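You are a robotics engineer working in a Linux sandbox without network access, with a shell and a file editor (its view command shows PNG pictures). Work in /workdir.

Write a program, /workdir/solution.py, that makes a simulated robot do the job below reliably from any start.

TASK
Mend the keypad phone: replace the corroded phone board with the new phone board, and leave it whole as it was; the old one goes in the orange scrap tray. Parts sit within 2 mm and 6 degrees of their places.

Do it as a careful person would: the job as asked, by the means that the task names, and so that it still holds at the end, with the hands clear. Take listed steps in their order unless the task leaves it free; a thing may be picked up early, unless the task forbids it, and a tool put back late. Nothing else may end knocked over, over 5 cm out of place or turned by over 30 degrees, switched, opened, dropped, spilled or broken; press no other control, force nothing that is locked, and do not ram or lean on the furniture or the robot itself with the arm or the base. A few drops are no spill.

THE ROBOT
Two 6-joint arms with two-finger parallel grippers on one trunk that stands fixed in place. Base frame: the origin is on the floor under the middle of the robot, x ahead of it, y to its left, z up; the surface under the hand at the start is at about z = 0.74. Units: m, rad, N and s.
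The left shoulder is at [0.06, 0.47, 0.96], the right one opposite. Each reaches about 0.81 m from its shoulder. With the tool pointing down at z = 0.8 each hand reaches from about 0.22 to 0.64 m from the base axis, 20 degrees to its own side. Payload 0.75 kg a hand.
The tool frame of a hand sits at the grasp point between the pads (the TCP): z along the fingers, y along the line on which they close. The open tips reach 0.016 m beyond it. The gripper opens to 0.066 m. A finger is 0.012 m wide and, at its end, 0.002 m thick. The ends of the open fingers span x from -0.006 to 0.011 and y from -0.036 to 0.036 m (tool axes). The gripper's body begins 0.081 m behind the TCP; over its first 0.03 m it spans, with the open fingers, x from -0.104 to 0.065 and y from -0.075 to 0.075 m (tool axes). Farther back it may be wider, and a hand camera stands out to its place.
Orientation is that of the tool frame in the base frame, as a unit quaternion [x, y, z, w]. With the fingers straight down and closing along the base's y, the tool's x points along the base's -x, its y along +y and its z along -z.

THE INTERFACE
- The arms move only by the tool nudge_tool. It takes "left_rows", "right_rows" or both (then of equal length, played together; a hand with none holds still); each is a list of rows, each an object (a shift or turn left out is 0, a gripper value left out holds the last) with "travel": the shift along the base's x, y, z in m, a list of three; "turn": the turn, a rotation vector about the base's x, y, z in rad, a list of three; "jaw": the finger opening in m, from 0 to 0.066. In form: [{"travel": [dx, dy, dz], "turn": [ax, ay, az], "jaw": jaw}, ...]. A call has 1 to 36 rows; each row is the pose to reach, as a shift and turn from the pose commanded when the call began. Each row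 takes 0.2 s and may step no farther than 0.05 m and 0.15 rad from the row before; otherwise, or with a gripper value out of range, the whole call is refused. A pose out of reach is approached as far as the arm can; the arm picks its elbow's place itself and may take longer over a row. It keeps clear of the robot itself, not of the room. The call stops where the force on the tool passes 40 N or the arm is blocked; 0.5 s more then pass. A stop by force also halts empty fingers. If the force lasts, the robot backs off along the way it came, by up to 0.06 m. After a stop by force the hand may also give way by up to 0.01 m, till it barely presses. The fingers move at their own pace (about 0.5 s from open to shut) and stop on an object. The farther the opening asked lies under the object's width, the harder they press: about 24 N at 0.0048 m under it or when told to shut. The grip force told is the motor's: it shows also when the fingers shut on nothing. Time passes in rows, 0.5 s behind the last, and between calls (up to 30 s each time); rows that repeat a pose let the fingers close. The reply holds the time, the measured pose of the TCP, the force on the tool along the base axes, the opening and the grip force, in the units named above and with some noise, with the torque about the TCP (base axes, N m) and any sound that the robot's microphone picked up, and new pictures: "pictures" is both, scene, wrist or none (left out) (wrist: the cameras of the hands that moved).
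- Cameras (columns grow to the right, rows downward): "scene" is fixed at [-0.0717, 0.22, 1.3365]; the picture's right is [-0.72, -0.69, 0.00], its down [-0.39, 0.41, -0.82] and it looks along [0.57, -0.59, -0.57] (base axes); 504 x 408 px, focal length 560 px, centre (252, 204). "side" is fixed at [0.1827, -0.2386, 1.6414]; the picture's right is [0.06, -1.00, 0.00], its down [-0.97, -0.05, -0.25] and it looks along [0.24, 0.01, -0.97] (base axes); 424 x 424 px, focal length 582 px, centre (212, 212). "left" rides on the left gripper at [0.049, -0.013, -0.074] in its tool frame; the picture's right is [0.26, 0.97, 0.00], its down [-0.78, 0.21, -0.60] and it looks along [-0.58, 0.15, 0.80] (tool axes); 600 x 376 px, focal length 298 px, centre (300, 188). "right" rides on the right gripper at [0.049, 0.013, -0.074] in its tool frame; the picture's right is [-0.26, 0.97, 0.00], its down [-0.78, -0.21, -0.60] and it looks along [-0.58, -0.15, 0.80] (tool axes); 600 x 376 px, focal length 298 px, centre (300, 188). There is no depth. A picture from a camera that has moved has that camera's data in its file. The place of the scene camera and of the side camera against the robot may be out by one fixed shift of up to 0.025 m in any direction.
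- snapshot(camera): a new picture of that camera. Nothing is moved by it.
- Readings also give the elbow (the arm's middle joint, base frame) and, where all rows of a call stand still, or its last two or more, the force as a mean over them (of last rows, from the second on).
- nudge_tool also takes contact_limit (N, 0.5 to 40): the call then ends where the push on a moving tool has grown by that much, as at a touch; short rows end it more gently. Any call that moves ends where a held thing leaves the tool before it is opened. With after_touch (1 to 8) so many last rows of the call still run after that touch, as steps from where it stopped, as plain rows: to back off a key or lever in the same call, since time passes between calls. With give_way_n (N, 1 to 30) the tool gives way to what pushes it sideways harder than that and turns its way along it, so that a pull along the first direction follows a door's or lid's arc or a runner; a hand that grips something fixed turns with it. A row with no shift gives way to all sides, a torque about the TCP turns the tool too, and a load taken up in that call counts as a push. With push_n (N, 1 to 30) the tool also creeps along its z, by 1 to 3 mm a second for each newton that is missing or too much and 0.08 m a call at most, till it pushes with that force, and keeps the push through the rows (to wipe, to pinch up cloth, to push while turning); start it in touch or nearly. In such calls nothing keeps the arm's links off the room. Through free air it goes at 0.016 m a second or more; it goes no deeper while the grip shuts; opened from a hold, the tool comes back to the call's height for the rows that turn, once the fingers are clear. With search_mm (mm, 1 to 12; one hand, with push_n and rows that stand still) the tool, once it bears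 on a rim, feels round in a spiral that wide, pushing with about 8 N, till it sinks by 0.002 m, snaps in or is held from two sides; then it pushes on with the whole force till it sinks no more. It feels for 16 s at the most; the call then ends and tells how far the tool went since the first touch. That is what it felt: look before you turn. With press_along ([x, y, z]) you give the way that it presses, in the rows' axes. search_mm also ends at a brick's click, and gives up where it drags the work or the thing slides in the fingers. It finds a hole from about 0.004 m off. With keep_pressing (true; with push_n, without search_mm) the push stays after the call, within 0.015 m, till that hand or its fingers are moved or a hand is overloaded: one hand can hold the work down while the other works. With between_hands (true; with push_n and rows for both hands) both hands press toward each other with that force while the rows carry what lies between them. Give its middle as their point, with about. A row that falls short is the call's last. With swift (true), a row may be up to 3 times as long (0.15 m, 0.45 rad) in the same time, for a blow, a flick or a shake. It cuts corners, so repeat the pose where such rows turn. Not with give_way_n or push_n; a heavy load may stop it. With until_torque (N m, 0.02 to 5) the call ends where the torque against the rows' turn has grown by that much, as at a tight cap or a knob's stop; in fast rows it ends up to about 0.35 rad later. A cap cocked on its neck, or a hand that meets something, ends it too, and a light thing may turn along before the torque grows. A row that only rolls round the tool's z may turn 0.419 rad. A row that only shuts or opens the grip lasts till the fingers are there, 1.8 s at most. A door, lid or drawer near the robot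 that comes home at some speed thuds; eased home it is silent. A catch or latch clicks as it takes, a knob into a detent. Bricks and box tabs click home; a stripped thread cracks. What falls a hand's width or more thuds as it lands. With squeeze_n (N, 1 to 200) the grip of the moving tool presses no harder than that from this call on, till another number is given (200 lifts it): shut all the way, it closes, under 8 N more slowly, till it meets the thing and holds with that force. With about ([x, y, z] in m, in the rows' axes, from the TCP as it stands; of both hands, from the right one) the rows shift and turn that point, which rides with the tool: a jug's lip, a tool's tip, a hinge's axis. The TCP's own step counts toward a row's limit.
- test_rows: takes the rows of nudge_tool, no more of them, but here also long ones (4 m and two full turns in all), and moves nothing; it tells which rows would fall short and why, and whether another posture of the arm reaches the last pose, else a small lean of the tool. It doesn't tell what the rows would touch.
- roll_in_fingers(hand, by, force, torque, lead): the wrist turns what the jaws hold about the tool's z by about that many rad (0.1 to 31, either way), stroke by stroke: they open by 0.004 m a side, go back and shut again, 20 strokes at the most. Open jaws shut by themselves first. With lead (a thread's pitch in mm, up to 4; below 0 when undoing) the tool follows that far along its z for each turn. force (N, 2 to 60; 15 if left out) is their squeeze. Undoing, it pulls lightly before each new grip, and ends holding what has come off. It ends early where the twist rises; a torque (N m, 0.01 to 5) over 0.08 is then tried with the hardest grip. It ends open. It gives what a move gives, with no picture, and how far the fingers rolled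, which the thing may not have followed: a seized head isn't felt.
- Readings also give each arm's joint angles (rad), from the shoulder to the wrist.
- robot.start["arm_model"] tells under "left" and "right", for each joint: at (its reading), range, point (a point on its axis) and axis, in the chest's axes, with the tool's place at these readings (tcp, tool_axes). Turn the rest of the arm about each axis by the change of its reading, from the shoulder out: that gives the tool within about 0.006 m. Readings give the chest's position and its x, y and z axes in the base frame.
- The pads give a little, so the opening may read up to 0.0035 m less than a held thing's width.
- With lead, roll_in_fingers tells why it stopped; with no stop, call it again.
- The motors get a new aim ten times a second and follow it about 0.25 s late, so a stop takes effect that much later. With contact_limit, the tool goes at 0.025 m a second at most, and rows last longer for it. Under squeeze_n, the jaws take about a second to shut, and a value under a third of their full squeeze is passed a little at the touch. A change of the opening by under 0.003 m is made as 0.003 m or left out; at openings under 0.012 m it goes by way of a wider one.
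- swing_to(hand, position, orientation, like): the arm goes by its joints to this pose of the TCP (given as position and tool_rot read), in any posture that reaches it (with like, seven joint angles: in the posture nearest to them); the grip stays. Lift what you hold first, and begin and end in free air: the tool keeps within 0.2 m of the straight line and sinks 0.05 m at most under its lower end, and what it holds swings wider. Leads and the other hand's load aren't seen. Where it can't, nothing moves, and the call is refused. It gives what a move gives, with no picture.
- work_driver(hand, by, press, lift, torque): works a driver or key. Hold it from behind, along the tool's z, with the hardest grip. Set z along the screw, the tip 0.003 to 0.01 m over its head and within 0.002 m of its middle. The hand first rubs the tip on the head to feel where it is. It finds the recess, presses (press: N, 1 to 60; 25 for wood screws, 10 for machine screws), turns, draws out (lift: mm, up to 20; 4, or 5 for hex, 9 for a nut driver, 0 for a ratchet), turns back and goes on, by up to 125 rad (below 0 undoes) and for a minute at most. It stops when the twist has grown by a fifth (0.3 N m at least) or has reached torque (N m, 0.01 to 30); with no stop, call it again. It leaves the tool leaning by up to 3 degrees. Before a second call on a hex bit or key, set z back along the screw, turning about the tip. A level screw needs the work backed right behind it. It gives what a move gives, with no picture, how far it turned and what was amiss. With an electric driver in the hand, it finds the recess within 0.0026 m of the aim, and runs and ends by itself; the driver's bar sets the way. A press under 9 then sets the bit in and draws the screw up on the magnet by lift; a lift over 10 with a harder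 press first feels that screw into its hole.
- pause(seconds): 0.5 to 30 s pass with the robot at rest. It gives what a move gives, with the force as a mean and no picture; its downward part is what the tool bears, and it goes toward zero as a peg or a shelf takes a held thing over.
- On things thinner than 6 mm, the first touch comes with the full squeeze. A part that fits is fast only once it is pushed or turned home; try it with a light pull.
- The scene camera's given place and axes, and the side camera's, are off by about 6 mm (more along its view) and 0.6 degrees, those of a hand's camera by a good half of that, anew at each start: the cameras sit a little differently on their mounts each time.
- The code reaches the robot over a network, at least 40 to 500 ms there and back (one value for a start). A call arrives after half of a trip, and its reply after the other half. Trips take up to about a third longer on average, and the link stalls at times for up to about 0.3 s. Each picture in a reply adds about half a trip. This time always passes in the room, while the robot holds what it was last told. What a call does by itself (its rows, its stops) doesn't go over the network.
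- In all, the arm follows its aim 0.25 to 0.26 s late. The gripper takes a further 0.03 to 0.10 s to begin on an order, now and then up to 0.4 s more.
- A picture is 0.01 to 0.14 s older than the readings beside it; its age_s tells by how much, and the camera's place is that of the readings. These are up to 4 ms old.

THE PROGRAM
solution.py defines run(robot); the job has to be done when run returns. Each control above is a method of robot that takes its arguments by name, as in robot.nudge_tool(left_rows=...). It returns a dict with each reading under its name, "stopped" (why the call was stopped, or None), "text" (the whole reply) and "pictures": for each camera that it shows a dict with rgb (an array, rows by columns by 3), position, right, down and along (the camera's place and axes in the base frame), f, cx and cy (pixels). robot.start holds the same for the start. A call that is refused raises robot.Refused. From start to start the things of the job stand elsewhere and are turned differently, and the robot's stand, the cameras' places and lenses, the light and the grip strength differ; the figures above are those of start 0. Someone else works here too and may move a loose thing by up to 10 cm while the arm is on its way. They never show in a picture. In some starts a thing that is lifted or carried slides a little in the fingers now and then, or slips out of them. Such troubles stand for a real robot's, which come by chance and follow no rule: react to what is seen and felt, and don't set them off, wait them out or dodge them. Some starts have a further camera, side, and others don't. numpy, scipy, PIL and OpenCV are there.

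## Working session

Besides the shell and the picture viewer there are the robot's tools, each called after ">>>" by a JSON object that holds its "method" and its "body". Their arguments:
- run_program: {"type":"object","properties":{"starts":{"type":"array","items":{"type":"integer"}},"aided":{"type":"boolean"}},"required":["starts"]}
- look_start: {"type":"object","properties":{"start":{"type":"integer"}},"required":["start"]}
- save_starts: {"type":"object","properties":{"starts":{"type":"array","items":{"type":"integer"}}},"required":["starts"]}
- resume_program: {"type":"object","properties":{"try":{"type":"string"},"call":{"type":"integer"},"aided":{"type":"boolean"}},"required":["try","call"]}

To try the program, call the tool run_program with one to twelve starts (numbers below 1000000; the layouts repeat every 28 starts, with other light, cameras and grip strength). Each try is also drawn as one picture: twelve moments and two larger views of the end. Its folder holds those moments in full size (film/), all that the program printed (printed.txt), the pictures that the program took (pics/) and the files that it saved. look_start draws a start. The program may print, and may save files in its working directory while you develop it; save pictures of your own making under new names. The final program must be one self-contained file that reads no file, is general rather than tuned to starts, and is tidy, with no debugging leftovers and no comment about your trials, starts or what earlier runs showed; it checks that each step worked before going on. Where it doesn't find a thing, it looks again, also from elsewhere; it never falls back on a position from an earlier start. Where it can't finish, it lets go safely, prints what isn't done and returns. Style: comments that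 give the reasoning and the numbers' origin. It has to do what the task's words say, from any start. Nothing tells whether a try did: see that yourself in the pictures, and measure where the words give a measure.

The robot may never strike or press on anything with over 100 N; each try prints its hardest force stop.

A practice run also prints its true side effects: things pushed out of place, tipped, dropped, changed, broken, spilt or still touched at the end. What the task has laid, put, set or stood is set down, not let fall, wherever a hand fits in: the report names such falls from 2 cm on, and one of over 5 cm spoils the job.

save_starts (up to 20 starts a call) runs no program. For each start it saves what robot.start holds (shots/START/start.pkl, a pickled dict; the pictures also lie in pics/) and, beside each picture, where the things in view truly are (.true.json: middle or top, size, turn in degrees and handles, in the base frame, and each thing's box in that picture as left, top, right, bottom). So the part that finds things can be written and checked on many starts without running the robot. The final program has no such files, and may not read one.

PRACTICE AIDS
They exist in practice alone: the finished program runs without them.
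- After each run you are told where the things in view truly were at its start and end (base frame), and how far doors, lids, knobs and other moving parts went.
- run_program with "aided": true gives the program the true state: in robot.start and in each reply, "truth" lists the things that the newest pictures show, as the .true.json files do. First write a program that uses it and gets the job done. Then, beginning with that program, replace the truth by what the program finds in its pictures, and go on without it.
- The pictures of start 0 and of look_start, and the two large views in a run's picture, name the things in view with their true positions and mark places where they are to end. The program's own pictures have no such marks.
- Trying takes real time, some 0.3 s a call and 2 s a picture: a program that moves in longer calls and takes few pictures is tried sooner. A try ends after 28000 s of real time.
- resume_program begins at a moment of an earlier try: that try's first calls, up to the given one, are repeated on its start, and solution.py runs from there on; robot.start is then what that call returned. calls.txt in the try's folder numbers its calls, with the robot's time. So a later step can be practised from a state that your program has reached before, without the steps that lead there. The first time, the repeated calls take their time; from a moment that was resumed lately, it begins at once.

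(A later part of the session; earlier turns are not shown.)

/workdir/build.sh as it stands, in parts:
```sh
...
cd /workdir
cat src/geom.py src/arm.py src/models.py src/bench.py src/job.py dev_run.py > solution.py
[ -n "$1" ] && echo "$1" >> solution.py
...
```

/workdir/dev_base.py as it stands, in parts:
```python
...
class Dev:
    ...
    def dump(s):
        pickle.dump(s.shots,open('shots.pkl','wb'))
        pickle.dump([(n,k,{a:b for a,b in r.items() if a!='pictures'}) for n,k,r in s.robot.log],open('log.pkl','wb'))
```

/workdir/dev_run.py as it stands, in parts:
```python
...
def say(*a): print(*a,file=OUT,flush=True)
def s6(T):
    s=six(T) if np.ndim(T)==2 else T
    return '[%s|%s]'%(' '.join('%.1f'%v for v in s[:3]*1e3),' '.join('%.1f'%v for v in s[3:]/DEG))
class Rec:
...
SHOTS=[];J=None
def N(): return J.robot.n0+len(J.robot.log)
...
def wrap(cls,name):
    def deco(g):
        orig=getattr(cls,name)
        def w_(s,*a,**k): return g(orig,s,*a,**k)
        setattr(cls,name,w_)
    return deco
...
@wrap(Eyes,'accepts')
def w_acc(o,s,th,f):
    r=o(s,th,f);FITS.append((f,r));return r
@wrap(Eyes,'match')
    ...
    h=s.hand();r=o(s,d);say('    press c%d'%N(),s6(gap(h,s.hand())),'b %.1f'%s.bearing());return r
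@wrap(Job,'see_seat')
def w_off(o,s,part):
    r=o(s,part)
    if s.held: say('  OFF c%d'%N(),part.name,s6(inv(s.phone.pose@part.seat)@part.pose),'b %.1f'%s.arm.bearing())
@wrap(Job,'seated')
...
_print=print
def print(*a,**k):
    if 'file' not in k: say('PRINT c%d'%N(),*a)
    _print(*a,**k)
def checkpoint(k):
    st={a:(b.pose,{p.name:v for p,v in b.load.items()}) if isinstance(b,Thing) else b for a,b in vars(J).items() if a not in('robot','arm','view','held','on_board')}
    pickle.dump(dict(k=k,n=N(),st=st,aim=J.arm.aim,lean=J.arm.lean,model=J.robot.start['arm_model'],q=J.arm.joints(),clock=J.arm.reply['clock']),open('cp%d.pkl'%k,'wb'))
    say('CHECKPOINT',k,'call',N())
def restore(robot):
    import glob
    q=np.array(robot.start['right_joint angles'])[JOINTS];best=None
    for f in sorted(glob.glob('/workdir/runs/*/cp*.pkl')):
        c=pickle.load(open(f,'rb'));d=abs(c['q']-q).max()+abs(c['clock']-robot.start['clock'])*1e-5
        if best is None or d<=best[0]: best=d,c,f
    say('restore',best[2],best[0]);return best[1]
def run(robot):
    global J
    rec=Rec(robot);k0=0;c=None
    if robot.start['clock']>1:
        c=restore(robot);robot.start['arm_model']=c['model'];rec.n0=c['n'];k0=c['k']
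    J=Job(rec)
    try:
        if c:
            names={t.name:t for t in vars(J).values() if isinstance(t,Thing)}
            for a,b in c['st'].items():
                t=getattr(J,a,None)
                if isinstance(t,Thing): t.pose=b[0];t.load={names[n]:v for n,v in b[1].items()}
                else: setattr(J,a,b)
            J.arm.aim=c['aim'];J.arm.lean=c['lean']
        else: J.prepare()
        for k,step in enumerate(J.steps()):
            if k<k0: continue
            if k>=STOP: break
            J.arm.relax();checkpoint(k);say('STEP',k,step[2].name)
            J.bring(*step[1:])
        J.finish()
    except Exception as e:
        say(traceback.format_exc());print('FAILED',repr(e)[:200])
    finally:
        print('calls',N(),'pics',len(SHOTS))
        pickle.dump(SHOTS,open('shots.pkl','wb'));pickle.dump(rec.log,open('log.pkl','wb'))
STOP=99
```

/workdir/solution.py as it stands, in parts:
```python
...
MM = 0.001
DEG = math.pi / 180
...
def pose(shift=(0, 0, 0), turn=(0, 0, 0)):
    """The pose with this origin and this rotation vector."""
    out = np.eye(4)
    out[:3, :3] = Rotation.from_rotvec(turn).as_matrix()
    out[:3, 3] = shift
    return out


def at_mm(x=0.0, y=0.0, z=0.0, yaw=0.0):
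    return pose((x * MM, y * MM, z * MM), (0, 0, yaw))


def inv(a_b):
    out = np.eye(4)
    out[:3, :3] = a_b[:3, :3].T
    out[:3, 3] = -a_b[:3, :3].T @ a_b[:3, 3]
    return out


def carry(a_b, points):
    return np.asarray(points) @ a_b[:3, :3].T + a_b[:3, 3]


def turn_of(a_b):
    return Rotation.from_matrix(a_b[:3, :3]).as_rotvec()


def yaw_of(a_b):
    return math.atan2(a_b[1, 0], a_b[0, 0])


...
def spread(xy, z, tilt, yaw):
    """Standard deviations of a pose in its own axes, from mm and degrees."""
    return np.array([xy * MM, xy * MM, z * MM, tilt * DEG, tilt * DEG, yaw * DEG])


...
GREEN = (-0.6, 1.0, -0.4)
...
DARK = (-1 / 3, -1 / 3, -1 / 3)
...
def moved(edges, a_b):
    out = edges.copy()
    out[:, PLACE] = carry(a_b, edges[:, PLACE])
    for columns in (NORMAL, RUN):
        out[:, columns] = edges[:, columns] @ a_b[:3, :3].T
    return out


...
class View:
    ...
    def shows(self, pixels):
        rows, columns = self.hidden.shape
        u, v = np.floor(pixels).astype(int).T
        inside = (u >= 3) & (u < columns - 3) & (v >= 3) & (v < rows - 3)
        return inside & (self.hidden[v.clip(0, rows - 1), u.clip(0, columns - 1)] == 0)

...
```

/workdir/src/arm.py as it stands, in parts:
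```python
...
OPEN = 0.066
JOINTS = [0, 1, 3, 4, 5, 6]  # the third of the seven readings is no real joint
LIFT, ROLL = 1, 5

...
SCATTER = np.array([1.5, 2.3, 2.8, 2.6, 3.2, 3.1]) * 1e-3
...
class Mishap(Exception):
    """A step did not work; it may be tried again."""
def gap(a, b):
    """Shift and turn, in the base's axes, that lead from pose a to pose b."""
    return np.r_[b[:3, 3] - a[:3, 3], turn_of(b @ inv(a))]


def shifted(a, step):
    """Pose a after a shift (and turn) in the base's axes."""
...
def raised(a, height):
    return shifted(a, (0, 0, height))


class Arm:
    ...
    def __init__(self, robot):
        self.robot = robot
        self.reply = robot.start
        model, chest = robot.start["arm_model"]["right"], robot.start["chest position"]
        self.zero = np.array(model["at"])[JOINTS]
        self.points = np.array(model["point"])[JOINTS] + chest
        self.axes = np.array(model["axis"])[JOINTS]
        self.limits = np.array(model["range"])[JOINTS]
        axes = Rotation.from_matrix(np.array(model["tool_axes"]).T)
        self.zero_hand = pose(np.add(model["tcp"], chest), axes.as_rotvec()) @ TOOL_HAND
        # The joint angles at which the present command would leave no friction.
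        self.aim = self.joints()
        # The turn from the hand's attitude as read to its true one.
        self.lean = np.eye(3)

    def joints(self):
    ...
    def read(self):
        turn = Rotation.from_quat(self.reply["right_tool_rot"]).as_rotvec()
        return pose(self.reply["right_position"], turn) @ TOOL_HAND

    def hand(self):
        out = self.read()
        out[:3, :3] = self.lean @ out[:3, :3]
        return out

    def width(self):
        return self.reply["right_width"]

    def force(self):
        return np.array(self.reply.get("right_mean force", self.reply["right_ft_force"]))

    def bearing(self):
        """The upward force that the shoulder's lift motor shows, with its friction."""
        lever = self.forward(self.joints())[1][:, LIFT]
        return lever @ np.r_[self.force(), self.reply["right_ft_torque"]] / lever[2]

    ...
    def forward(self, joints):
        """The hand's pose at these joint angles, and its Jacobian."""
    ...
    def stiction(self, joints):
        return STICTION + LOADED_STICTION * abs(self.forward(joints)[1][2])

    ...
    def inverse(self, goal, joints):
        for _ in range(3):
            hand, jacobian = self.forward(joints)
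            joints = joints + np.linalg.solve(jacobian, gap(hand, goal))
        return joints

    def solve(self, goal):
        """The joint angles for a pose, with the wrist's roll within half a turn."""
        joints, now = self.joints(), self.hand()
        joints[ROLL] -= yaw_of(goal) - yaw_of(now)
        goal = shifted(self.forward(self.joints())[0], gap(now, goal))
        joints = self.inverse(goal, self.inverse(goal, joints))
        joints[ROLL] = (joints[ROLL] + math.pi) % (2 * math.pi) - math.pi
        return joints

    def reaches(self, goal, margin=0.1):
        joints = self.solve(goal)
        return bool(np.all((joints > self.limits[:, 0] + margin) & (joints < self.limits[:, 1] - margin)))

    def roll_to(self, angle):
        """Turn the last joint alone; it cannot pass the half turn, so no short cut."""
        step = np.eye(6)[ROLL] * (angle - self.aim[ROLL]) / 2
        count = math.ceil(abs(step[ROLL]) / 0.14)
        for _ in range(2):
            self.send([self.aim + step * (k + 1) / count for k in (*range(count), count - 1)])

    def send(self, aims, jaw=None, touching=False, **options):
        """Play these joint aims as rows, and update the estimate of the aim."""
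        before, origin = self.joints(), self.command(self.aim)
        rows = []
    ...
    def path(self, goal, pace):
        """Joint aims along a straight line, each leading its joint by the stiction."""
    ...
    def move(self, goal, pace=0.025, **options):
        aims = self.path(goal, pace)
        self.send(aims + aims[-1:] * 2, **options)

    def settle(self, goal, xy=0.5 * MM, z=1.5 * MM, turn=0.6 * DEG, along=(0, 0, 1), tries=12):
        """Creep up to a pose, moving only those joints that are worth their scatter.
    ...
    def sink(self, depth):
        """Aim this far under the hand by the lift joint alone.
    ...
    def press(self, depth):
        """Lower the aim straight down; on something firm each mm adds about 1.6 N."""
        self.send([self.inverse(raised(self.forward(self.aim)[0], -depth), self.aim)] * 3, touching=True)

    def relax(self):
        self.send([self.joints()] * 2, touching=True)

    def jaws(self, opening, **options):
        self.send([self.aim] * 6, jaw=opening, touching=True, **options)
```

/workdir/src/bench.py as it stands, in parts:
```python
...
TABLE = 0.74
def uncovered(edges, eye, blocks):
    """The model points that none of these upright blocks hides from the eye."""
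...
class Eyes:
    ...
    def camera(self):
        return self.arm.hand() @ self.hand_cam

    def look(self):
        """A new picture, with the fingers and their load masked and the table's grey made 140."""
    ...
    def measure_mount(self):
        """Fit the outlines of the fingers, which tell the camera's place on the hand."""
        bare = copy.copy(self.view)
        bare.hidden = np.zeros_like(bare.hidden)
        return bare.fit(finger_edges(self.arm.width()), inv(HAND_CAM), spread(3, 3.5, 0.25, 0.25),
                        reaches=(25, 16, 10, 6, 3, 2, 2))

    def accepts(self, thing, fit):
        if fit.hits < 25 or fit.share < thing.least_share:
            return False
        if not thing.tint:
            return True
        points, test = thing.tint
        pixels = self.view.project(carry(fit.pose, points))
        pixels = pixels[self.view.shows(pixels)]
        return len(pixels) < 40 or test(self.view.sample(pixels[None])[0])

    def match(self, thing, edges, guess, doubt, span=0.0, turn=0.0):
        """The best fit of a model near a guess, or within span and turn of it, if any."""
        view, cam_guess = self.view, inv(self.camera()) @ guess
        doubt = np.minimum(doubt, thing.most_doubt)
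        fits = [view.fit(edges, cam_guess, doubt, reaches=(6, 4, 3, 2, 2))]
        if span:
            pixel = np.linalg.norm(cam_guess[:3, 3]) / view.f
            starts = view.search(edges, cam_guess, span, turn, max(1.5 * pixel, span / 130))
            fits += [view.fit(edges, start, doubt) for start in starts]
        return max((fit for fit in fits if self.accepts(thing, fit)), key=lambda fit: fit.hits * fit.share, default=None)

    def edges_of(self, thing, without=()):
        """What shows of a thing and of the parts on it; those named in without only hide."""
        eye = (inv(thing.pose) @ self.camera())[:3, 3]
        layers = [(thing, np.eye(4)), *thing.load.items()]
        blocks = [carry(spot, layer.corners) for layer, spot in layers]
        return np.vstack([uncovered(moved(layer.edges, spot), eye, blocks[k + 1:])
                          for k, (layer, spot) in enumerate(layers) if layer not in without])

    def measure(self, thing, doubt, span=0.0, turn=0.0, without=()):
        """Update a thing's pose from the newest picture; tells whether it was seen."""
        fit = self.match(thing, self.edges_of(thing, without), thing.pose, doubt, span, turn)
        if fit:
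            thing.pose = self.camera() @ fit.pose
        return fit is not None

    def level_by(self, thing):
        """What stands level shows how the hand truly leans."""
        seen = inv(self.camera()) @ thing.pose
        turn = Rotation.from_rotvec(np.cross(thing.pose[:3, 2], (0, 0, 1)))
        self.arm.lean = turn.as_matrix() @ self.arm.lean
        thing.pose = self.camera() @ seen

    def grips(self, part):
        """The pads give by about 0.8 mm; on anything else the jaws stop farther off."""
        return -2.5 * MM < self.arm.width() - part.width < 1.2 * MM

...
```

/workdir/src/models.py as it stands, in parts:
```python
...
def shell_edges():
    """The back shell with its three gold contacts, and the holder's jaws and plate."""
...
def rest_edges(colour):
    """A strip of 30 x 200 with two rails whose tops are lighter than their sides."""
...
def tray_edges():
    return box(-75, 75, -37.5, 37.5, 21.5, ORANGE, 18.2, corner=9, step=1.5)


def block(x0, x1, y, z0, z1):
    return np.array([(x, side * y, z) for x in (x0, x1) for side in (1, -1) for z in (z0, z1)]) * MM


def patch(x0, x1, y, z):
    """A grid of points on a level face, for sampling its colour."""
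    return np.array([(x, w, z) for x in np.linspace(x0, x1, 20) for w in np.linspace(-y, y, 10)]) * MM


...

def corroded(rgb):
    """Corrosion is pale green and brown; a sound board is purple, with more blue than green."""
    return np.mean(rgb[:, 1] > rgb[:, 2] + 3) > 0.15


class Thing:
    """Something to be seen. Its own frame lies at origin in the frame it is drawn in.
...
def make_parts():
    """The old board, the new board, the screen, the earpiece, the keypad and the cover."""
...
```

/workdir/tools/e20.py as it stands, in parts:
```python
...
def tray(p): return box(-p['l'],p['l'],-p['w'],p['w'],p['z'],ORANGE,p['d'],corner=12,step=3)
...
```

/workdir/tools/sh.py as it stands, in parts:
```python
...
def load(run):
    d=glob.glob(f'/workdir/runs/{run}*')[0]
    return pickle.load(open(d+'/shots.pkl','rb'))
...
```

```bash
cd /workdir
python3 - <<'E'
p='src/arm.py';s=open(p).read()
s=s.replace('''        # The turn from the hand's attitude as read to its true one.
        self.lean = np.eye(3)
''','''        # The turn from the hand's attitude as read to its true one. It comes from
        # errors of the joints, so it is kept in axes that turn with the first one.
        self.lean = Rotation.identity()
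''')
s=s.replace('''        out = self.read()
        out[:3, :3] = self.lean @ out[:3, :3]
        return out
''','''        return shifted(self.read(), np.r_[0, 0, 0, self.swing().apply(self.lean.as_rotvec())])

    def swing(self):
        return Rotation.from_rotvec((0, 0, self.joints()[0]))

    def correct(self, turn):
        """Note that the hand is truly turned by this much more, about the base's axes."""
        self.lean = Rotation.from_rotvec(self.swing().inv().apply(turn)) * self.lean
''')
a=s.index("    def solve(self");b=s.index("    def roll_to")
s=s[:a]+'''    def solve(self, goal):
        """The joint angles for a pose, with the wrist's roll within half a turn; None if out of reach."""
        joints, now = self.joints(), self.hand()
        joints[ROLL] -= yaw_of(goal) - yaw_of(now)
        goal = shifted(self.forward(self.joints())[0], gap(now, goal))
        joints = self.inverse(goal, self.inverse(goal, joints))
        joints[ROLL] = (joints[ROLL] + math.pi) % (2 * math.pi) - math.pi
        free = np.all((joints > self.limits[:, 0] + 0.05) & (joints < self.limits[:, 1] - 0.05))
        # With the elbow straighter than 0.7 rad the hand no longer follows well.
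        if free and joints[ELBOW] > 0.7 and np.linalg.norm(gap(self.forward(joints)[0], goal)) < 1 * MM:
            return joints
        return None

    def within_reach(self, goal):
        """The pose itself or, if it is too far, the same with the wrist leaning in."""
        inward = np.cross(goal[:3, 3] - self.points[0], (0, 0, 1))
        for angle in range(0, 33, 2):
            leaning = shifted(goal, np.r_[0, 0, 0, angle * DEG * inward / np.linalg.norm(inward)])
            if self.solve(leaning) is not None:
                return leaning
        raise Mishap("the hand does not reach its goal")

'''+s[b:]
s=s.replace("LIFT, ROLL = 1, 5","LIFT, ELBOW, ROLL = 1, 2, 5")
s=s.replace('''    def relax(self):''','''    def rub(self, shifts):
        """Press on while the aim goes through these shifts of the hand (mm).

        The lift joint gets no lead, so that its friction keeps up the pressure.
        """
        joints = self.joints()
        jacobian, band = self.forward(joints)[1], self.stiction(joints)
        band[LIFT] = 0
        steps = [np.linalg.solve(jacobian, np.r_[shift, 0, 0, 0] * MM) for shift in shifts]
        aims = [self.aim + step + (step / SCATTER).clip(-1, 1) * band for step in steps]
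        self.send(aims + aims[-1:], touching=True)

    def relax(self):''')
open(p,'w').write(s)

p='src/models.py';s=open(p).read()
s=s.replace('''def corroded(rgb):''','''def orange(rgb):
    """Even with a board in it, over a third of the tray's floor shows."""
    return np.mean((rgb[:, 2] < 0.6 * rgb[:, 0]) & (rgb[:, 1] > 1.15 * rgb[:, 2])) > 0.25


def corroded(rgb):''')
open(p,'w').write(s)

p='src/bench.py';s=open(p).read()
s=s.replace('''    def accepts(self, thing, fit):
        if fit.hits < 25 or fit.share < thing.least_share:
''','''    def accepts(self, thing, fit, span):
        """A wide search meets more chance likenesses, so it asks for more."""
        if fit.hits < 25 or fit.share < max(thing.least_share, 0.76 * (span > 0.05)):
''')
s=s.replace('''        return max((fit for fit in fits if self.accepts(thing, fit)), key=lambda fit: fit.hits * fit.share, default=None)
''','''        fits = [fit for fit in fits if self.accepts(thing, fit, span)]
        return max(fits, key=lambda fit: fit.hits * fit.share, default=None)
''')
s=s.replace('''        turn = Rotation.from_rotvec(np.cross(thing.pose[:3, 2], (0, 0, 1)))
        self.arm.lean = turn.as_matrix() @ self.arm.lean
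''','''        self.arm.correct(np.cross(thing.pose[:3, 2], (0, 0, 1)))
''')
open(p,'w').write(s)
E
cat > src/job.py <<'E'


# ---------------------------------------------------------------- the job
# Heights over the table for crossing it. The phone, the tallest thing, stands
# 46.6 mm high, and the arm strays up to 4 mm from a path.
CARRY, EMPTY, SEEK, SURVEY = 54 * MM, 70 * MM, 130 * MM, 190 * MM
ROUGH, FINE = spread(3, 3, 1.5, 2), spread(2, 1, 0.3, 2)
# From these places of the hand the wrist camera sees the whole of the bench.
OUTLOOKS = ((0.37, -0.15), (0.37, -0.33), (0.37, -0.1), (0.37, -0.42), (0.41, -0.24), (0.33, -0.2), (0.41, -0.02))
# A descent that meets something ends at this force (N); friction shows up to 5.
GUARD = 12
# Two circles of 1.5 mm, going 1.5 mm deeper: that lets a part slide down its guides.
WIGGLE = [(1.5 * math.cos(k * math.pi / 4), 1.5 * math.sin(k * math.pi / 4), -k / 11) for k in range(16)] + [(0, 0, -1.5)]


def upright(a):
    """The level pose with the same origin and yaw."""
    return pose(a[:3, 3], (0, 0, yaw_of(a)))


class Job(Eyes):
    def __init__(self, robot):
        super().__init__(robot)
        self.old, self.new, self.screen, self.earpiece, self.keypad, self.cover = make_parts()
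        self.on_board = (self.screen, self.earpiece, self.keypad)
        self.phone = Thing("phone", shell_edges(), (-84, 84, 48, 0, 37))
        self.phone.load = {part: part.seat for part in (self.old, *self.on_board, self.cover)}
        self.green = Thing("green rest", rest_edges(GREEN), (-100, 100, 15, 0, 12))
        self.grey = Thing("grey rest", rest_edges(DARK), (-100, 100, 15, 0, 12), tint=(patch(-95, 95, 11, 10), colourless))
        self.tray = Thing("scrap tray", tray_edges(), (-75, 75, 37.5, 0, 22), tint=(patch(-68, 68, 33, 4), orange))
        self.table = TABLE
        self.leaflet = math.inf
        self.removed, self.fitted = [], []
        self.inspected = None

    # ---- getting about

    def room(self, hand):
        """How far the gripper's body and its load stay from the leaflet, which leans back by 23 degrees."""
        points = carry(hand, block(-62, 108, 75, 97, 97))
        if self.held:
            points = np.r_[points, carry(hand @ self.hand_part, self.held.corners)]
        return np.min(self.leaflet + 0.42 * (points[:, 2] - self.table) - points[:, 0])

    def lowest(self, hand):
        """The height of the lowest corner of the held part, with the hand at this pose."""
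        return carry(hand @ self.hand_part, self.held.corners)[:, 2].min()

    def travel(self, goal, height=EMPTY):
        """Go up, then across to over the goal, so that nothing is swept aside."""
        arm = self.arm
        goal = arm.within_reach(raised(goal, self.table + height - goal[2, 3]))
        if self.held:
            goal = raised(goal, self.table + CARRY - self.lowest(goal))
        goal = arm.within_reach(shifted(goal, (min(self.room(goal), 0), 0, 0)))
        roll = arm.solve(goal)[ROLL]
        rise = goal[2, 3] - arm.hand()[2, 3]
        if self.held:
            rise = max(rise, self.table + CARRY - self.lowest(arm.hand()))
        if rise > 3 * MM:
            arm.move(arm.within_reach(raised(arm.hand(), rise)), pace=0.01)
        if abs(roll - arm.aim[ROLL]) > 1.5:
            # The gripper's body sweeps a circle of 0.13 m, so roll well short of the leaflet.
            arm.move(shifted(arm.hand(), (min(self.leaflet - 0.14 - arm.hand()[0, 3], 0), 0, 0.01)))
            arm.roll_to(np.clip(roll, -2.9, 2.9))
        if rise < -20 * MM:
            arm.move(arm.within_reach(raised(goal, 20 * MM)))
        arm.move(goal)

    def clear_left_arm(self):
        shift = np.array([0.28, 0.22, 1.0]) - self.robot.start["left_position"]
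        rows = [{"travel": (shift * k / 10).tolist()} for k in range(1, 11)]
        self.robot.nudge_tool(left_rows=rows, pictures="none")

    def look_from(self, x, y):
        self.arm.move(self.arm.within_reach(pose((x, y, TABLE + SURVEY))), jaw=OPEN)
        self.look()

    def scan_for(self, thing, height=0.0):
        """Search the newest picture, from high over the table, for a thing that lies along x."""
        thing.pose = pose((0.46, self.arm.hand()[1, 3], self.table + height))
        return self.measure(thing, spread(3, 6, 2, 2), 0.16, 25 * DEG)

    def calibrate(self):
        """Measure the camera's place on the hand, and the hand's true attitude.

        If the hand is turned about z against its reading, the phone seems to
        shift across the way that the hand goes between two pictures.
        """
        mounts, last = [], None
        for place in OUTLOOKS:
            self.look_from(*place)
            mounts.append(self.measure_mount())
            self.hand_cam = inv(max(mounts, key=lambda fit: fit.hits).pose)
            if not self.scan_for(self.phone):
                continue
            self.level_by_phone()
            now = np.array([complex(*a[:2, 3]) for a in (self.arm.hand(), self.phone.pose)])
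            if last is not None:
                went, seemed = now - last
                ratio = went / (went - seemed)
                if abs(went) > 0.08 and abs(abs(ratio) - 1) < 0.04:
                    self.arm.correct((0, 0, np.angle(ratio)))
                    return
            last = now
        raise Mishap("the phone is not found")

    def survey(self):
        missing = {self.phone: 0, self.new: 12 * MM - self.new.bottom, self.grey: 0, self.green: 0, self.tray: 0}
        for place in (None, *OUTLOOKS[2:]):
            if place:
                self.look_from(*place)
            for thing, height in list(missing.items()):
                if self.scan_for(thing, height):
                    thing.pose = upright(thing.pose)
                    del missing[thing]
            if not missing:
                # The leaflet's foot stands 0.102 to 0.125 m behind the middle of the phone.
                self.leaflet = self.phone.pose[0, 3] + 0.102
                return
        raise Mishap("not found: " + ", ".join(thing.name for thing in missing))

    def level_by_phone(self):
        self.level_by(self.phone)
        self.table = self.phone.pose[2, 3]

    def spot(self, thing, doubt, span, turn):
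        """Measure a thing; what lies on a rest may have been moved, so it does not count."""
        return self.measure(thing, doubt, span, turn, without=() if thing is self.phone else thing.load)

    def visit(self, thing, stand):
        """Bring the hand over the place that stand() gives in a thing's frame, and measure the thing."""
        for _ in range(4):
            expected = thing.pose
            self.travel(upright(expected) @ stand())
            self.look()
            if not self.spot(thing, ROUGH, 15 * MM, 8 * DEG):
                self.seek(thing)
            elif np.linalg.norm(gap(expected, thing.pose)[:2]) < 15 * MM:
                return
        raise Mishap(f"the {thing.name} is not seen from near by")

    def seek(self, thing):
        """Look around for a thing that was moved or has fallen."""
        last, begin = upright(thing.pose), self.arm.hand()
        levels, turns = [last[2, 3]], [30 * DEG]
        if isinstance(thing, Part):
            # It may lie on the table, on a rest or on the phone, turned any way.
            levels = [self.table - thing.bottom + level * MM for level in (0, 12, 39)]
            turns.append(math.pi)
        for turn in turns:
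            for shift in ((0, 0), (-40, 70), (-40, -70), (-100, 0), (60, 0), (-100, 90), (-100, -90), (50, 90), (50, -90)):
                self.travel(shifted(begin, upright(begin)[:3, :2] @ shift * MM), SEEK)
                self.look()
                for level in levels:
                    thing.pose = raised(last, level - last[2, 3])
                    if self.spot(thing, spread(3, 6, 5, 3), 0.12, turn):
                        return
        thing.pose = last
        raise Mishap(f"the {thing.name} is not found")

    # ---- taking and setting down

    def facing(self, part):
        """The hand's pose in a part's frame for gripping it.

        That is upright and the usual way round if it can be. Else the hand may
        pitch, which keeps the pads flat and lowers a corner of each finger.
        """
        for pitch in (0, 10, -10, 20, -20, 30, -30):
            for yaw in (part.facing, part.facing + math.pi):
                facing = at_mm(z=3.5 * abs(pitch) * DEG, yaw=yaw) @ pose(turn=(0, pitch * DEG, 0))
                goal = part.pose @ facing
                if self.arm.solve(raised(goal, 20 * MM)) is not None and self.room(goal) > 0:
                    return facing
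        raise Mishap(f"the {part.name} lies where the hand cannot take it")

    def locate(self, part):
        """Bring the empty hand over a part, wherever it is now."""
        phone = self.phone
        if part in phone.load:
            part.pose = phone.pose @ phone.load[part]
            self.visit(phone, lambda: phone.load[part] @ self.facing(part))
            self.level_by_phone()
            part.pose = phone.pose @ phone.load[part]
            if self.measure(part, FINE, 3 * MM, 5 * DEG):
                return
            del phone.load[part]
        self.visit(part, lambda: self.facing(part))

    def sight(self, part, span=0.0):
        """Look at a part under the fingers; in the phone, the phone gives its height."""
        self.look()
        if part in self.phone.load:
            spot = inv(self.phone.pose) @ part.pose
            self.measure(self.phone, FINE)
            part.pose = self.phone.pose @ spot
        if not self.measure(part, FINE, span, 5 * DEG):
            raise Mishap(f"the {part.name} is not seen under the fingers")

    def pick(self, part):
        """Grip a part that the hand is over, and lift it off its guides."""
        arm = self.arm
        facing, hover = self.facing(part), part.top + 4 * MM
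        arm.move(raised(part.pose @ facing, hover + 2 * MM), jaw=part.width + 9 * MM, pace=0.01, contact_limit=GUARD)
        self.sight(part, 3 * MM)
        arm.settle(raised(part.pose @ facing, hover), xy=1 * MM)
        arm.move(raised(part.pose @ facing, 1.5 * MM), pace=0.003)
        for _ in range(5):
            arm.settle(part.pose @ facing, xy=0.8 * MM, z=0.35 * MM)
            arm.relax()
            self.sight(part)
            if np.all(abs(gap(arm.hand(), part.pose @ facing)[:3]) < (1.2 * MM, 1.2 * MM, 0.5 * MM)):
                break
        arm.jaws(0, squeeze_n=part.squeeze)
        if not self.grips(part):
            raise Mishap(f"the fingers did not close on the {part.name}")
        self.held, self.hand_part = part, inv(arm.hand()) @ part.pose
        part.taken_from, start = part.pose, arm.hand()
        for height in (4 * MM, 8 * MM):
            arm.move(raised(start, height), pace=0.002)
        self.look()
        for host in (self.phone, self.green, self.grey):
            host.load.pop(part, None)

    def lower(self, force, most):
        """Sink until something bears the held part; in free air the arm shows up to 1.6 N."""
        begin, depth = self.arm.hand()[2, 3], 1.5 * MM
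        while self.arm.bearing() < force:
            before = self.arm.hand()[2, 3]
            if begin - before > most or depth > 10 * MM:
                raise Mishap(f"nothing bears the {self.held.name}")
            self.arm.sink(depth)
            depth = 1.5 * MM + max(depth - (before - self.arm.hand()[2, 3]), 0)

    def let_go(self):
        """Open and rise. Opened by 7 mm in the tray, the fingers' sloping backs would wedge in it."""
        part, self.held = self.held, None
        part.pose = self.arm.hand() @ self.hand_part
        self.arm.relax()
        self.arm.jaws(part.width + (3.5 if part is self.old else 9) * MM)
        self.arm.move(raised(self.arm.hand(), part.top + 8 * MM), pace=0.003)

    def set_down(self, place):
        """Carry the held part to a place, and lower it by feel."""
        arm = self.arm
        goal = arm.within_reach(raised(place @ inv(self.hand_part), 10 * MM))
        goal = raised(goal, place[2, 3] + self.held.bottom - self.lowest(goal))
        self.travel(goal)
        arm.move(shifted(goal, arm.arc() * 9 * MM), pace=0.01, contact_limit=GUARD)
        arm.settle(shifted(goal, arm.arc() * 4 * MM), xy=1 * MM, turn=1 * DEG, along=arm.arc())
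        self.lower(2.2, 25 * MM)
        self.let_go()

    def bare_place(self, part):
        """A place on the table near the phone, with room for the fingers around it."""
        def clearance(place):
            things = (self.phone, self.green, self.grey, self.tray, self.new)
            return min(np.linalg.norm((abs(carry(inv(t.pose), place[:3, 3])) - abs(t.corners).max(0))[:2].clip(0))
                       for t in things)
        places = [upright(self.phone.pose) @ at_mm(x, y, -part.bottom / MM)
                  for x in (-110, -135, -160) for y in (-40, -65, 40, 65, -90, 90)]
        return max(places, key=lambda place: min(clearance(place), 24 * MM))

    def in_tray(self, part):
        """The tray's floor measures about 140 x 68 inside its walls of 18."""
        if not self.spot(self.tray, ROUGH, 15 * MM, 8 * DEG):
            return False
        return np.all(abs(carry(inv(self.tray.pose) @ part.pose, part.corners)) < (76 * MM, 38 * MM, 24 * MM))

    def remove(self, part):
        """Take a part out of the phone and lay it aside; the old board goes in the tray."""
        # The host, the place along it and the height of what bears the part (mm).
        host, x, level = {self.cover: (self.green, -10, 12), self.keypad: (self.grey, -50, 12),
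                          self.earpiece: (None, 0, 0), self.screen: (self.grey, 25, 12),
                          self.old: (self.tray, -4.5, 4)}[part]
        if not self.held:
            self.locate(part)
            if part is self.old and part not in self.phone.load and self.in_tray(part):
                return
            self.pick(part)
        if host:
            spot = at_mm(x, 0, level - part.bottom / MM)
            # A held board hides the tray under it, so that is viewed from aside.
            self.visit(host, lambda: spot @ inv(self.hand_part) @ (at_mm(-30, 55) if host is self.tray else np.eye(4)))
            self.set_down(upright(host.pose) @ spot)
        else:
            self.set_down(self.bare_place(part))
        if part is self.old:
            self.travel(self.arm.hand())
        self.look()
        if not self.measure(part, ROUGH, 8 * MM, 5 * DEG) or (part is self.old and not self.in_tray(part)):
            raise Mishap(f"the {part.name} is not where it was set down")
        if host:
            host.load[part] = inv(upright(host.pose)) @ part.pose

    # ---- fitting

    def home(self, part):
        """Where a part belongs in the phone. The board, which has play, guides two of them."""
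        if part in (self.screen, self.earpiece):
            return self.phone.load[self.new] @ inv(self.new.seat) @ part.seat
        return part.seat

    def seated(self, part):
        """A part that has caught on a guide stands at least 2 mm high there, a board 3 mm."""
        off = inv(self.phone.pose @ self.home(part)) @ part.pose
        proud = np.max(carry(off, part.corners)[:, 2] - part.corners[:, 2])
        return proud < (2.2 * MM if part is self.new else 1.2 * MM) and np.all(abs(off[:2, 3]) < 1.5 * MM)

    def inspect(self, facing):
        """With the hand empty, measure the shell and each part in it from one end.

        A part that does not lie in its seat no longer counts as fitted.
        """
        phone = self.phone
        self.visit(phone, lambda: at_mm(yaw=facing) @ at_mm(-40))
        self.measure(phone, spread(1, 1, 1, 1), without=phone.load)
        self.level_by_phone()
        for part in list(phone.load):
            if self.cover in phone.load and part is not self.cover:
                continue
            part.pose = phone.pose @ (self.home(part) if part in self.fitted else phone.load[part])
            eye = (inv(phone.pose) @ self.camera())[:3, 3]
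            above = [carry(spot, other.corners) for other, spot in phone.load.items() if part is self.new is not other]
            edges = moved(uncovered(moved(part.edges, self.home(part)), eye, above), inv(self.home(part)))
            fit = self.match(part, edges, part.pose, spread(2, 0.3, 0.3, 2) if above else spread(2, 1, 2, 2), 3 * MM, 3 * DEG)
            if fit:
                part.pose = self.camera() @ fit.pose
                phone.load[part] = inv(phone.pose) @ part.pose
            if part in self.fitted and not above and not (fit and self.seated(part)):
                self.fitted.remove(part)
                raise Mishap(f"the {part.name} does not lie in its seat")
        self.inspected = facing

    def study_pins(self):
        """Measure the empty shell from where the board will be held.

        The board hides nearly all of it, so the readings have to lead it in;
        in the same posture they repeat to 0.3 mm.
        """
        self.arm.move(raised(self.phone.pose @ self.new.seat @ at_mm(yaw=self.new.facing), 11 * MM), pace=0.01)
        self.look()
        if not self.measure(self.phone, spread(1, 1, 0.2, 0.5)):
            raise Mishap("the empty shell is not seen")

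    def see_seat(self, part):
        phone = self.phone
        self.look()
        if part is self.new:
            fit = self.match(phone, self.edges_of(phone), phone.pose, spread(0.4, 0.4, 0.1, 0.2))
            seen = fit is not None
        else:
            seen = self.measure(phone, FINE, without=(phone,) if part in (self.screen, self.earpiece) else ())
        if not seen:
            raise Mishap(f"the seat of the {part.name} is not seen")

    def line_up(self, part, bias):
        """Hold the part 2 mm over its guides, on the arc that leads into them; gives its height."""
        arm = self.arm
        for _ in range(5):
            self.see_seat(part)
            arc = arm.arc()
            entry = self.phone.pose @ self.home(part) @ at_mm(*bias, part.guides / MM)
            off = gap(entry, part.pose)
            if np.all(abs(np.r_[off[:2] - arc[:2] * off[2], off[2:]]) < (0.5 * MM, 0.5 * MM, 3.5 * MM, *[1 * DEG] * 3)):
                break
            goal = shifted(entry, arc * 2 * MM) @ inv(self.hand_part)
            arm.settle(goal, xy=1.5 * MM, turn=0.45 * DEG, along=arc, tries=4)
            arm.settle(goal, xy=0.3 * MM, z=1 * MM, turn=0.9 * DEG, along=arc)
        return gap(entry, arm.hand() @ self.hand_part)[2]

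    def snap_home(self):
        """Press the cover until its tabs snap; such fits take 6 to 24 N."""
        for _ in range(24):
            self.arm.press(1.5 * MM)
            if self.arm.reply.get("heard"):
                return True
            if self.arm.bearing() > 27:
                break
        return False

    def went_in(self, part):
        self.lower(3.5, 10 * MM)
        self.see_seat(part)
        if part is self.cover:
            return gap(self.phone.pose @ part.seat, part.pose)[2] < 1.6 * MM and self.snap_home()
        return self.seated(part)

    def insert(self, part):
        arm, phone = self.arm, self.phone
        if part is self.new:
            self.travel(phone.pose @ part.seat @ inv(self.hand_part))
        else:
            self.visit(phone, lambda: self.home(part) @ inv(self.hand_part))
        arm.move(raised(phone.pose @ self.home(part) @ inv(self.hand_part), part.guides + 5 * MM), pace=0.004)
        # The keypad's edge passes close by a bar of the board that has no lead-in.
        # So the board is pushed to the far end of its play, and the keypad is aimed short.
        aim = (-0.4 * (part is self.keypad), 0)
        for bias in ((0, 0), (0, 0), (-0.8, 0), (0.8, 0), (0, 0.8), (0, -0.8)):
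            arm.sink(self.line_up(part, np.add(aim, bias)) + 1.5 * MM)
            if self.went_in(part):
                break
            arm.rub(WIGGLE)
            if self.went_in(part):
                break
            clear = (phone.pose @ self.home(part))[2, 3] + part.bottom + part.guides + 4 * MM
            arm.move(raised(arm.hand(), max(clear - self.lowest(arm.hand()), 4 * MM)), pace=0.002)
        else:
            raise Mishap(f"the {part.name} does not go into its seat")
        if part is self.new:
            arm.rub([phone.pose[:3, 0] * k for k in (1, 2, 2.5)])
        self.let_go()
        phone.load[part] = inv(phone.pose) @ part.pose

    def fit(self, part):
        """Bring a part to its seat in the phone, and see that it lies there."""
        if not self.held:
            if self.inspected != part.facing:
                self.inspect(part.facing)
            if part is self.new and part not in self.phone.load:
                self.study_pins()
            self.locate(part)
            self.pick(part)
        self.insert(part)
        self.fitted.append(part)
        self.inspect(part.facing)

    # ---- the steps, and what to do when one fails

    def next_step(self):
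        """The parts come out from the top down, and go back in from the bottom up."""
        for part in (self.cover, self.keypad, self.earpiece, self.screen, self.old):
            if part not in self.removed:
                return self.remove, part
        for part in (self.new, *self.on_board, self.cover):
            if part not in self.fitted:
                return self.fit, part
        return None

    def recover(self, part, put_back):
        """Get the hand free: put back what it still holds if need be, else open and rise."""
        arm = self.arm
        self.inspected = None
        arm.relax()
        if self.held and self.grips(self.held):
            if put_back:
                self.set_down(upright(self.held.taken_from))
            return
        if self.held:
            part, self.held = self.held, None
            part.pose = arm.hand() @ self.hand_part
        if arm.width() < part.width + 3 * MM:
            arm.jaws(part.width + 3.5 * MM)
        self.travel(arm.hand())

    def bring(self, action, part):
        failures = 0
        while True:
            try:
                if failures:
                    self.recover(part, put_back=failures % 2 == 0 or part is self.new)
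                    if self.next_step() != (action, part):
                        return
                action(part)
                if action == self.remove:
                    self.removed.append(part)
                return
            except Mishap as mishap:
                print(mishap)
                failures += 1
                if failures == 6:
                    raise

    def prepare(self):
        self.clear_left_arm()
        self.calibrate()
        self.survey()

    def finish(self):
        self.arm.move(raised(self.arm.hand(), 0.05))
E
python3 - <<'E'
p='/workdir/dev_run.py';s=open(p).read()
s=s.replace("def w_acc(o,s,th,f):\n    r=o(s,th,f)","def w_acc(o,s,th,f,sp):\n    r=o(s,th,f,sp)")
s=s.replace("@wrap(Job,'see_seat')","""@wrap(Arm,'rub')
def w_rub(o,s,d):
    h=s.hand();r=o(s,d);say('    rub c%d'%N(),s6(gap(h,s.hand())),'b %.1f'%s.bearing(),s.force());return r
@wrap(Arm,'correct')
def w_corr(o,s,t):
    o(s,t)
    if t[2]: say('  YAW %.2f'%(t[2]/DEG))
@wrap(Job,'see_seat')""")
s=s.replace("s.phone.pose@part.seat","s.phone.pose@s.home(part)")
a=s.index("def checkpoint(k)");
s=s[:a]+'''def checkpoint(k):
    st={a:(b.pose,{p.name:v for p,v in b.load.items()}) if isinstance(b,Thing) else [p.name for p in b] if isinstance(b,list) else b for a,b in vars(J).items() if a not in('robot','arm','view','held','on_board')}
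    pickle.dump(dict(k=k,n=N(),st=st,aim=J.arm.aim,lean=J.arm.lean.as_rotvec(),model=J.robot.start['arm_model'],q=J.arm.joints(),clock=J.arm.reply['clock']),open('cp%d.pkl'%k,'wb'))
    say('CHECKPOINT',k,'call',N())
def restore(robot):
    import glob
    q=np.array(robot.start['right_joint angles'])[JOINTS];best=None
    for f in sorted(glob.glob('/workdir/runs/*/cp*.pkl')):
        c=pickle.load(open(f,'rb'));d=abs(c['q']-q).max()+abs(c['clock']-robot.start['clock'])*1e-5
        if best is None or d<=best[0]: best=d,c,f
    say('restore',best[2],best[0]);return best[1]
def run(robot):
    global J
    rec=Rec(robot);k=0;c=None;t0=time.time()
    if robot.start['clock']>1:
        c=restore(robot);robot.start['arm_model']=c['model'];rec.n0=c['n'];k=c['k']
    J=Job(rec)
    try:
        if c:
            names={t.name:t for t in vars(J).values() if isinstance(t,Thing)}
            for a,b in c['st'].items():
                t=getattr(J,a,None)
                if isinstance(t,Thing): t.pose=b[0];t.load={names[n]:v for n,v in b[1].items()}
                else: setattr(J,a,[names[n] for n in b] if isinstance(b,list) else b)
            J.arm.aim=c['aim'];J.arm.lean=Rotation.from_rotvec(c['lean'])
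        else: J.prepare()
        while (step:=J.next_step()) and k<STOP:
            if not J.held: J.arm.relax();checkpoint(k)
            say('STEP',k,step[1].name);k+=1
            J.bring(*step)
        J.finish()
    except Exception as e:
        say(traceback.format_exc());print('FAILED',repr(e)[:200])
    finally:
        print('calls',N(),'pics',len(SHOTS),'%ds'%(time.time()-t0))
        pickle.dump(SHOTS,open('shots.pkl','wb'));pickle.dump(rec.log,open('log.pkl','wb'))
STOP=18
'''
s=s.replace("    _print(*a,**k)","    _print(*[str(x)[:90] for x in a],**k)")
open(p,'w').write(s)
E
./build.sh && python3 -c "
import pickle
exec(open('solution.py').read().split('# ======== dev')[0])
class R: start=pickle.load(open('shots/0/start.pkl','rb'))
J=Job(R);print(J.next_step()[1].name)
for p in OUTLOOKS: print(turn_of(J.arm.within_reach(pose((*p,TABLE+SURVEY))))/DEG)
print(turn_of(J.arm.within_reach(pose((.495,-.05,.8),(0,0,math.pi)))@at_mm(yaw=math.pi))/DEG)
"
```

```text
front cover
[0. 0. 0.]
[0. 0. 0.]
[0. 0. 0.]
[0. 0. 0.]
[0. 0. 0.]
[0. 0. 0.]
[ 4.73520639 -3.68480942  0.        ]
[ 4.16655760e+00 -4.31738321e+00 -1.40399659e-14]
```

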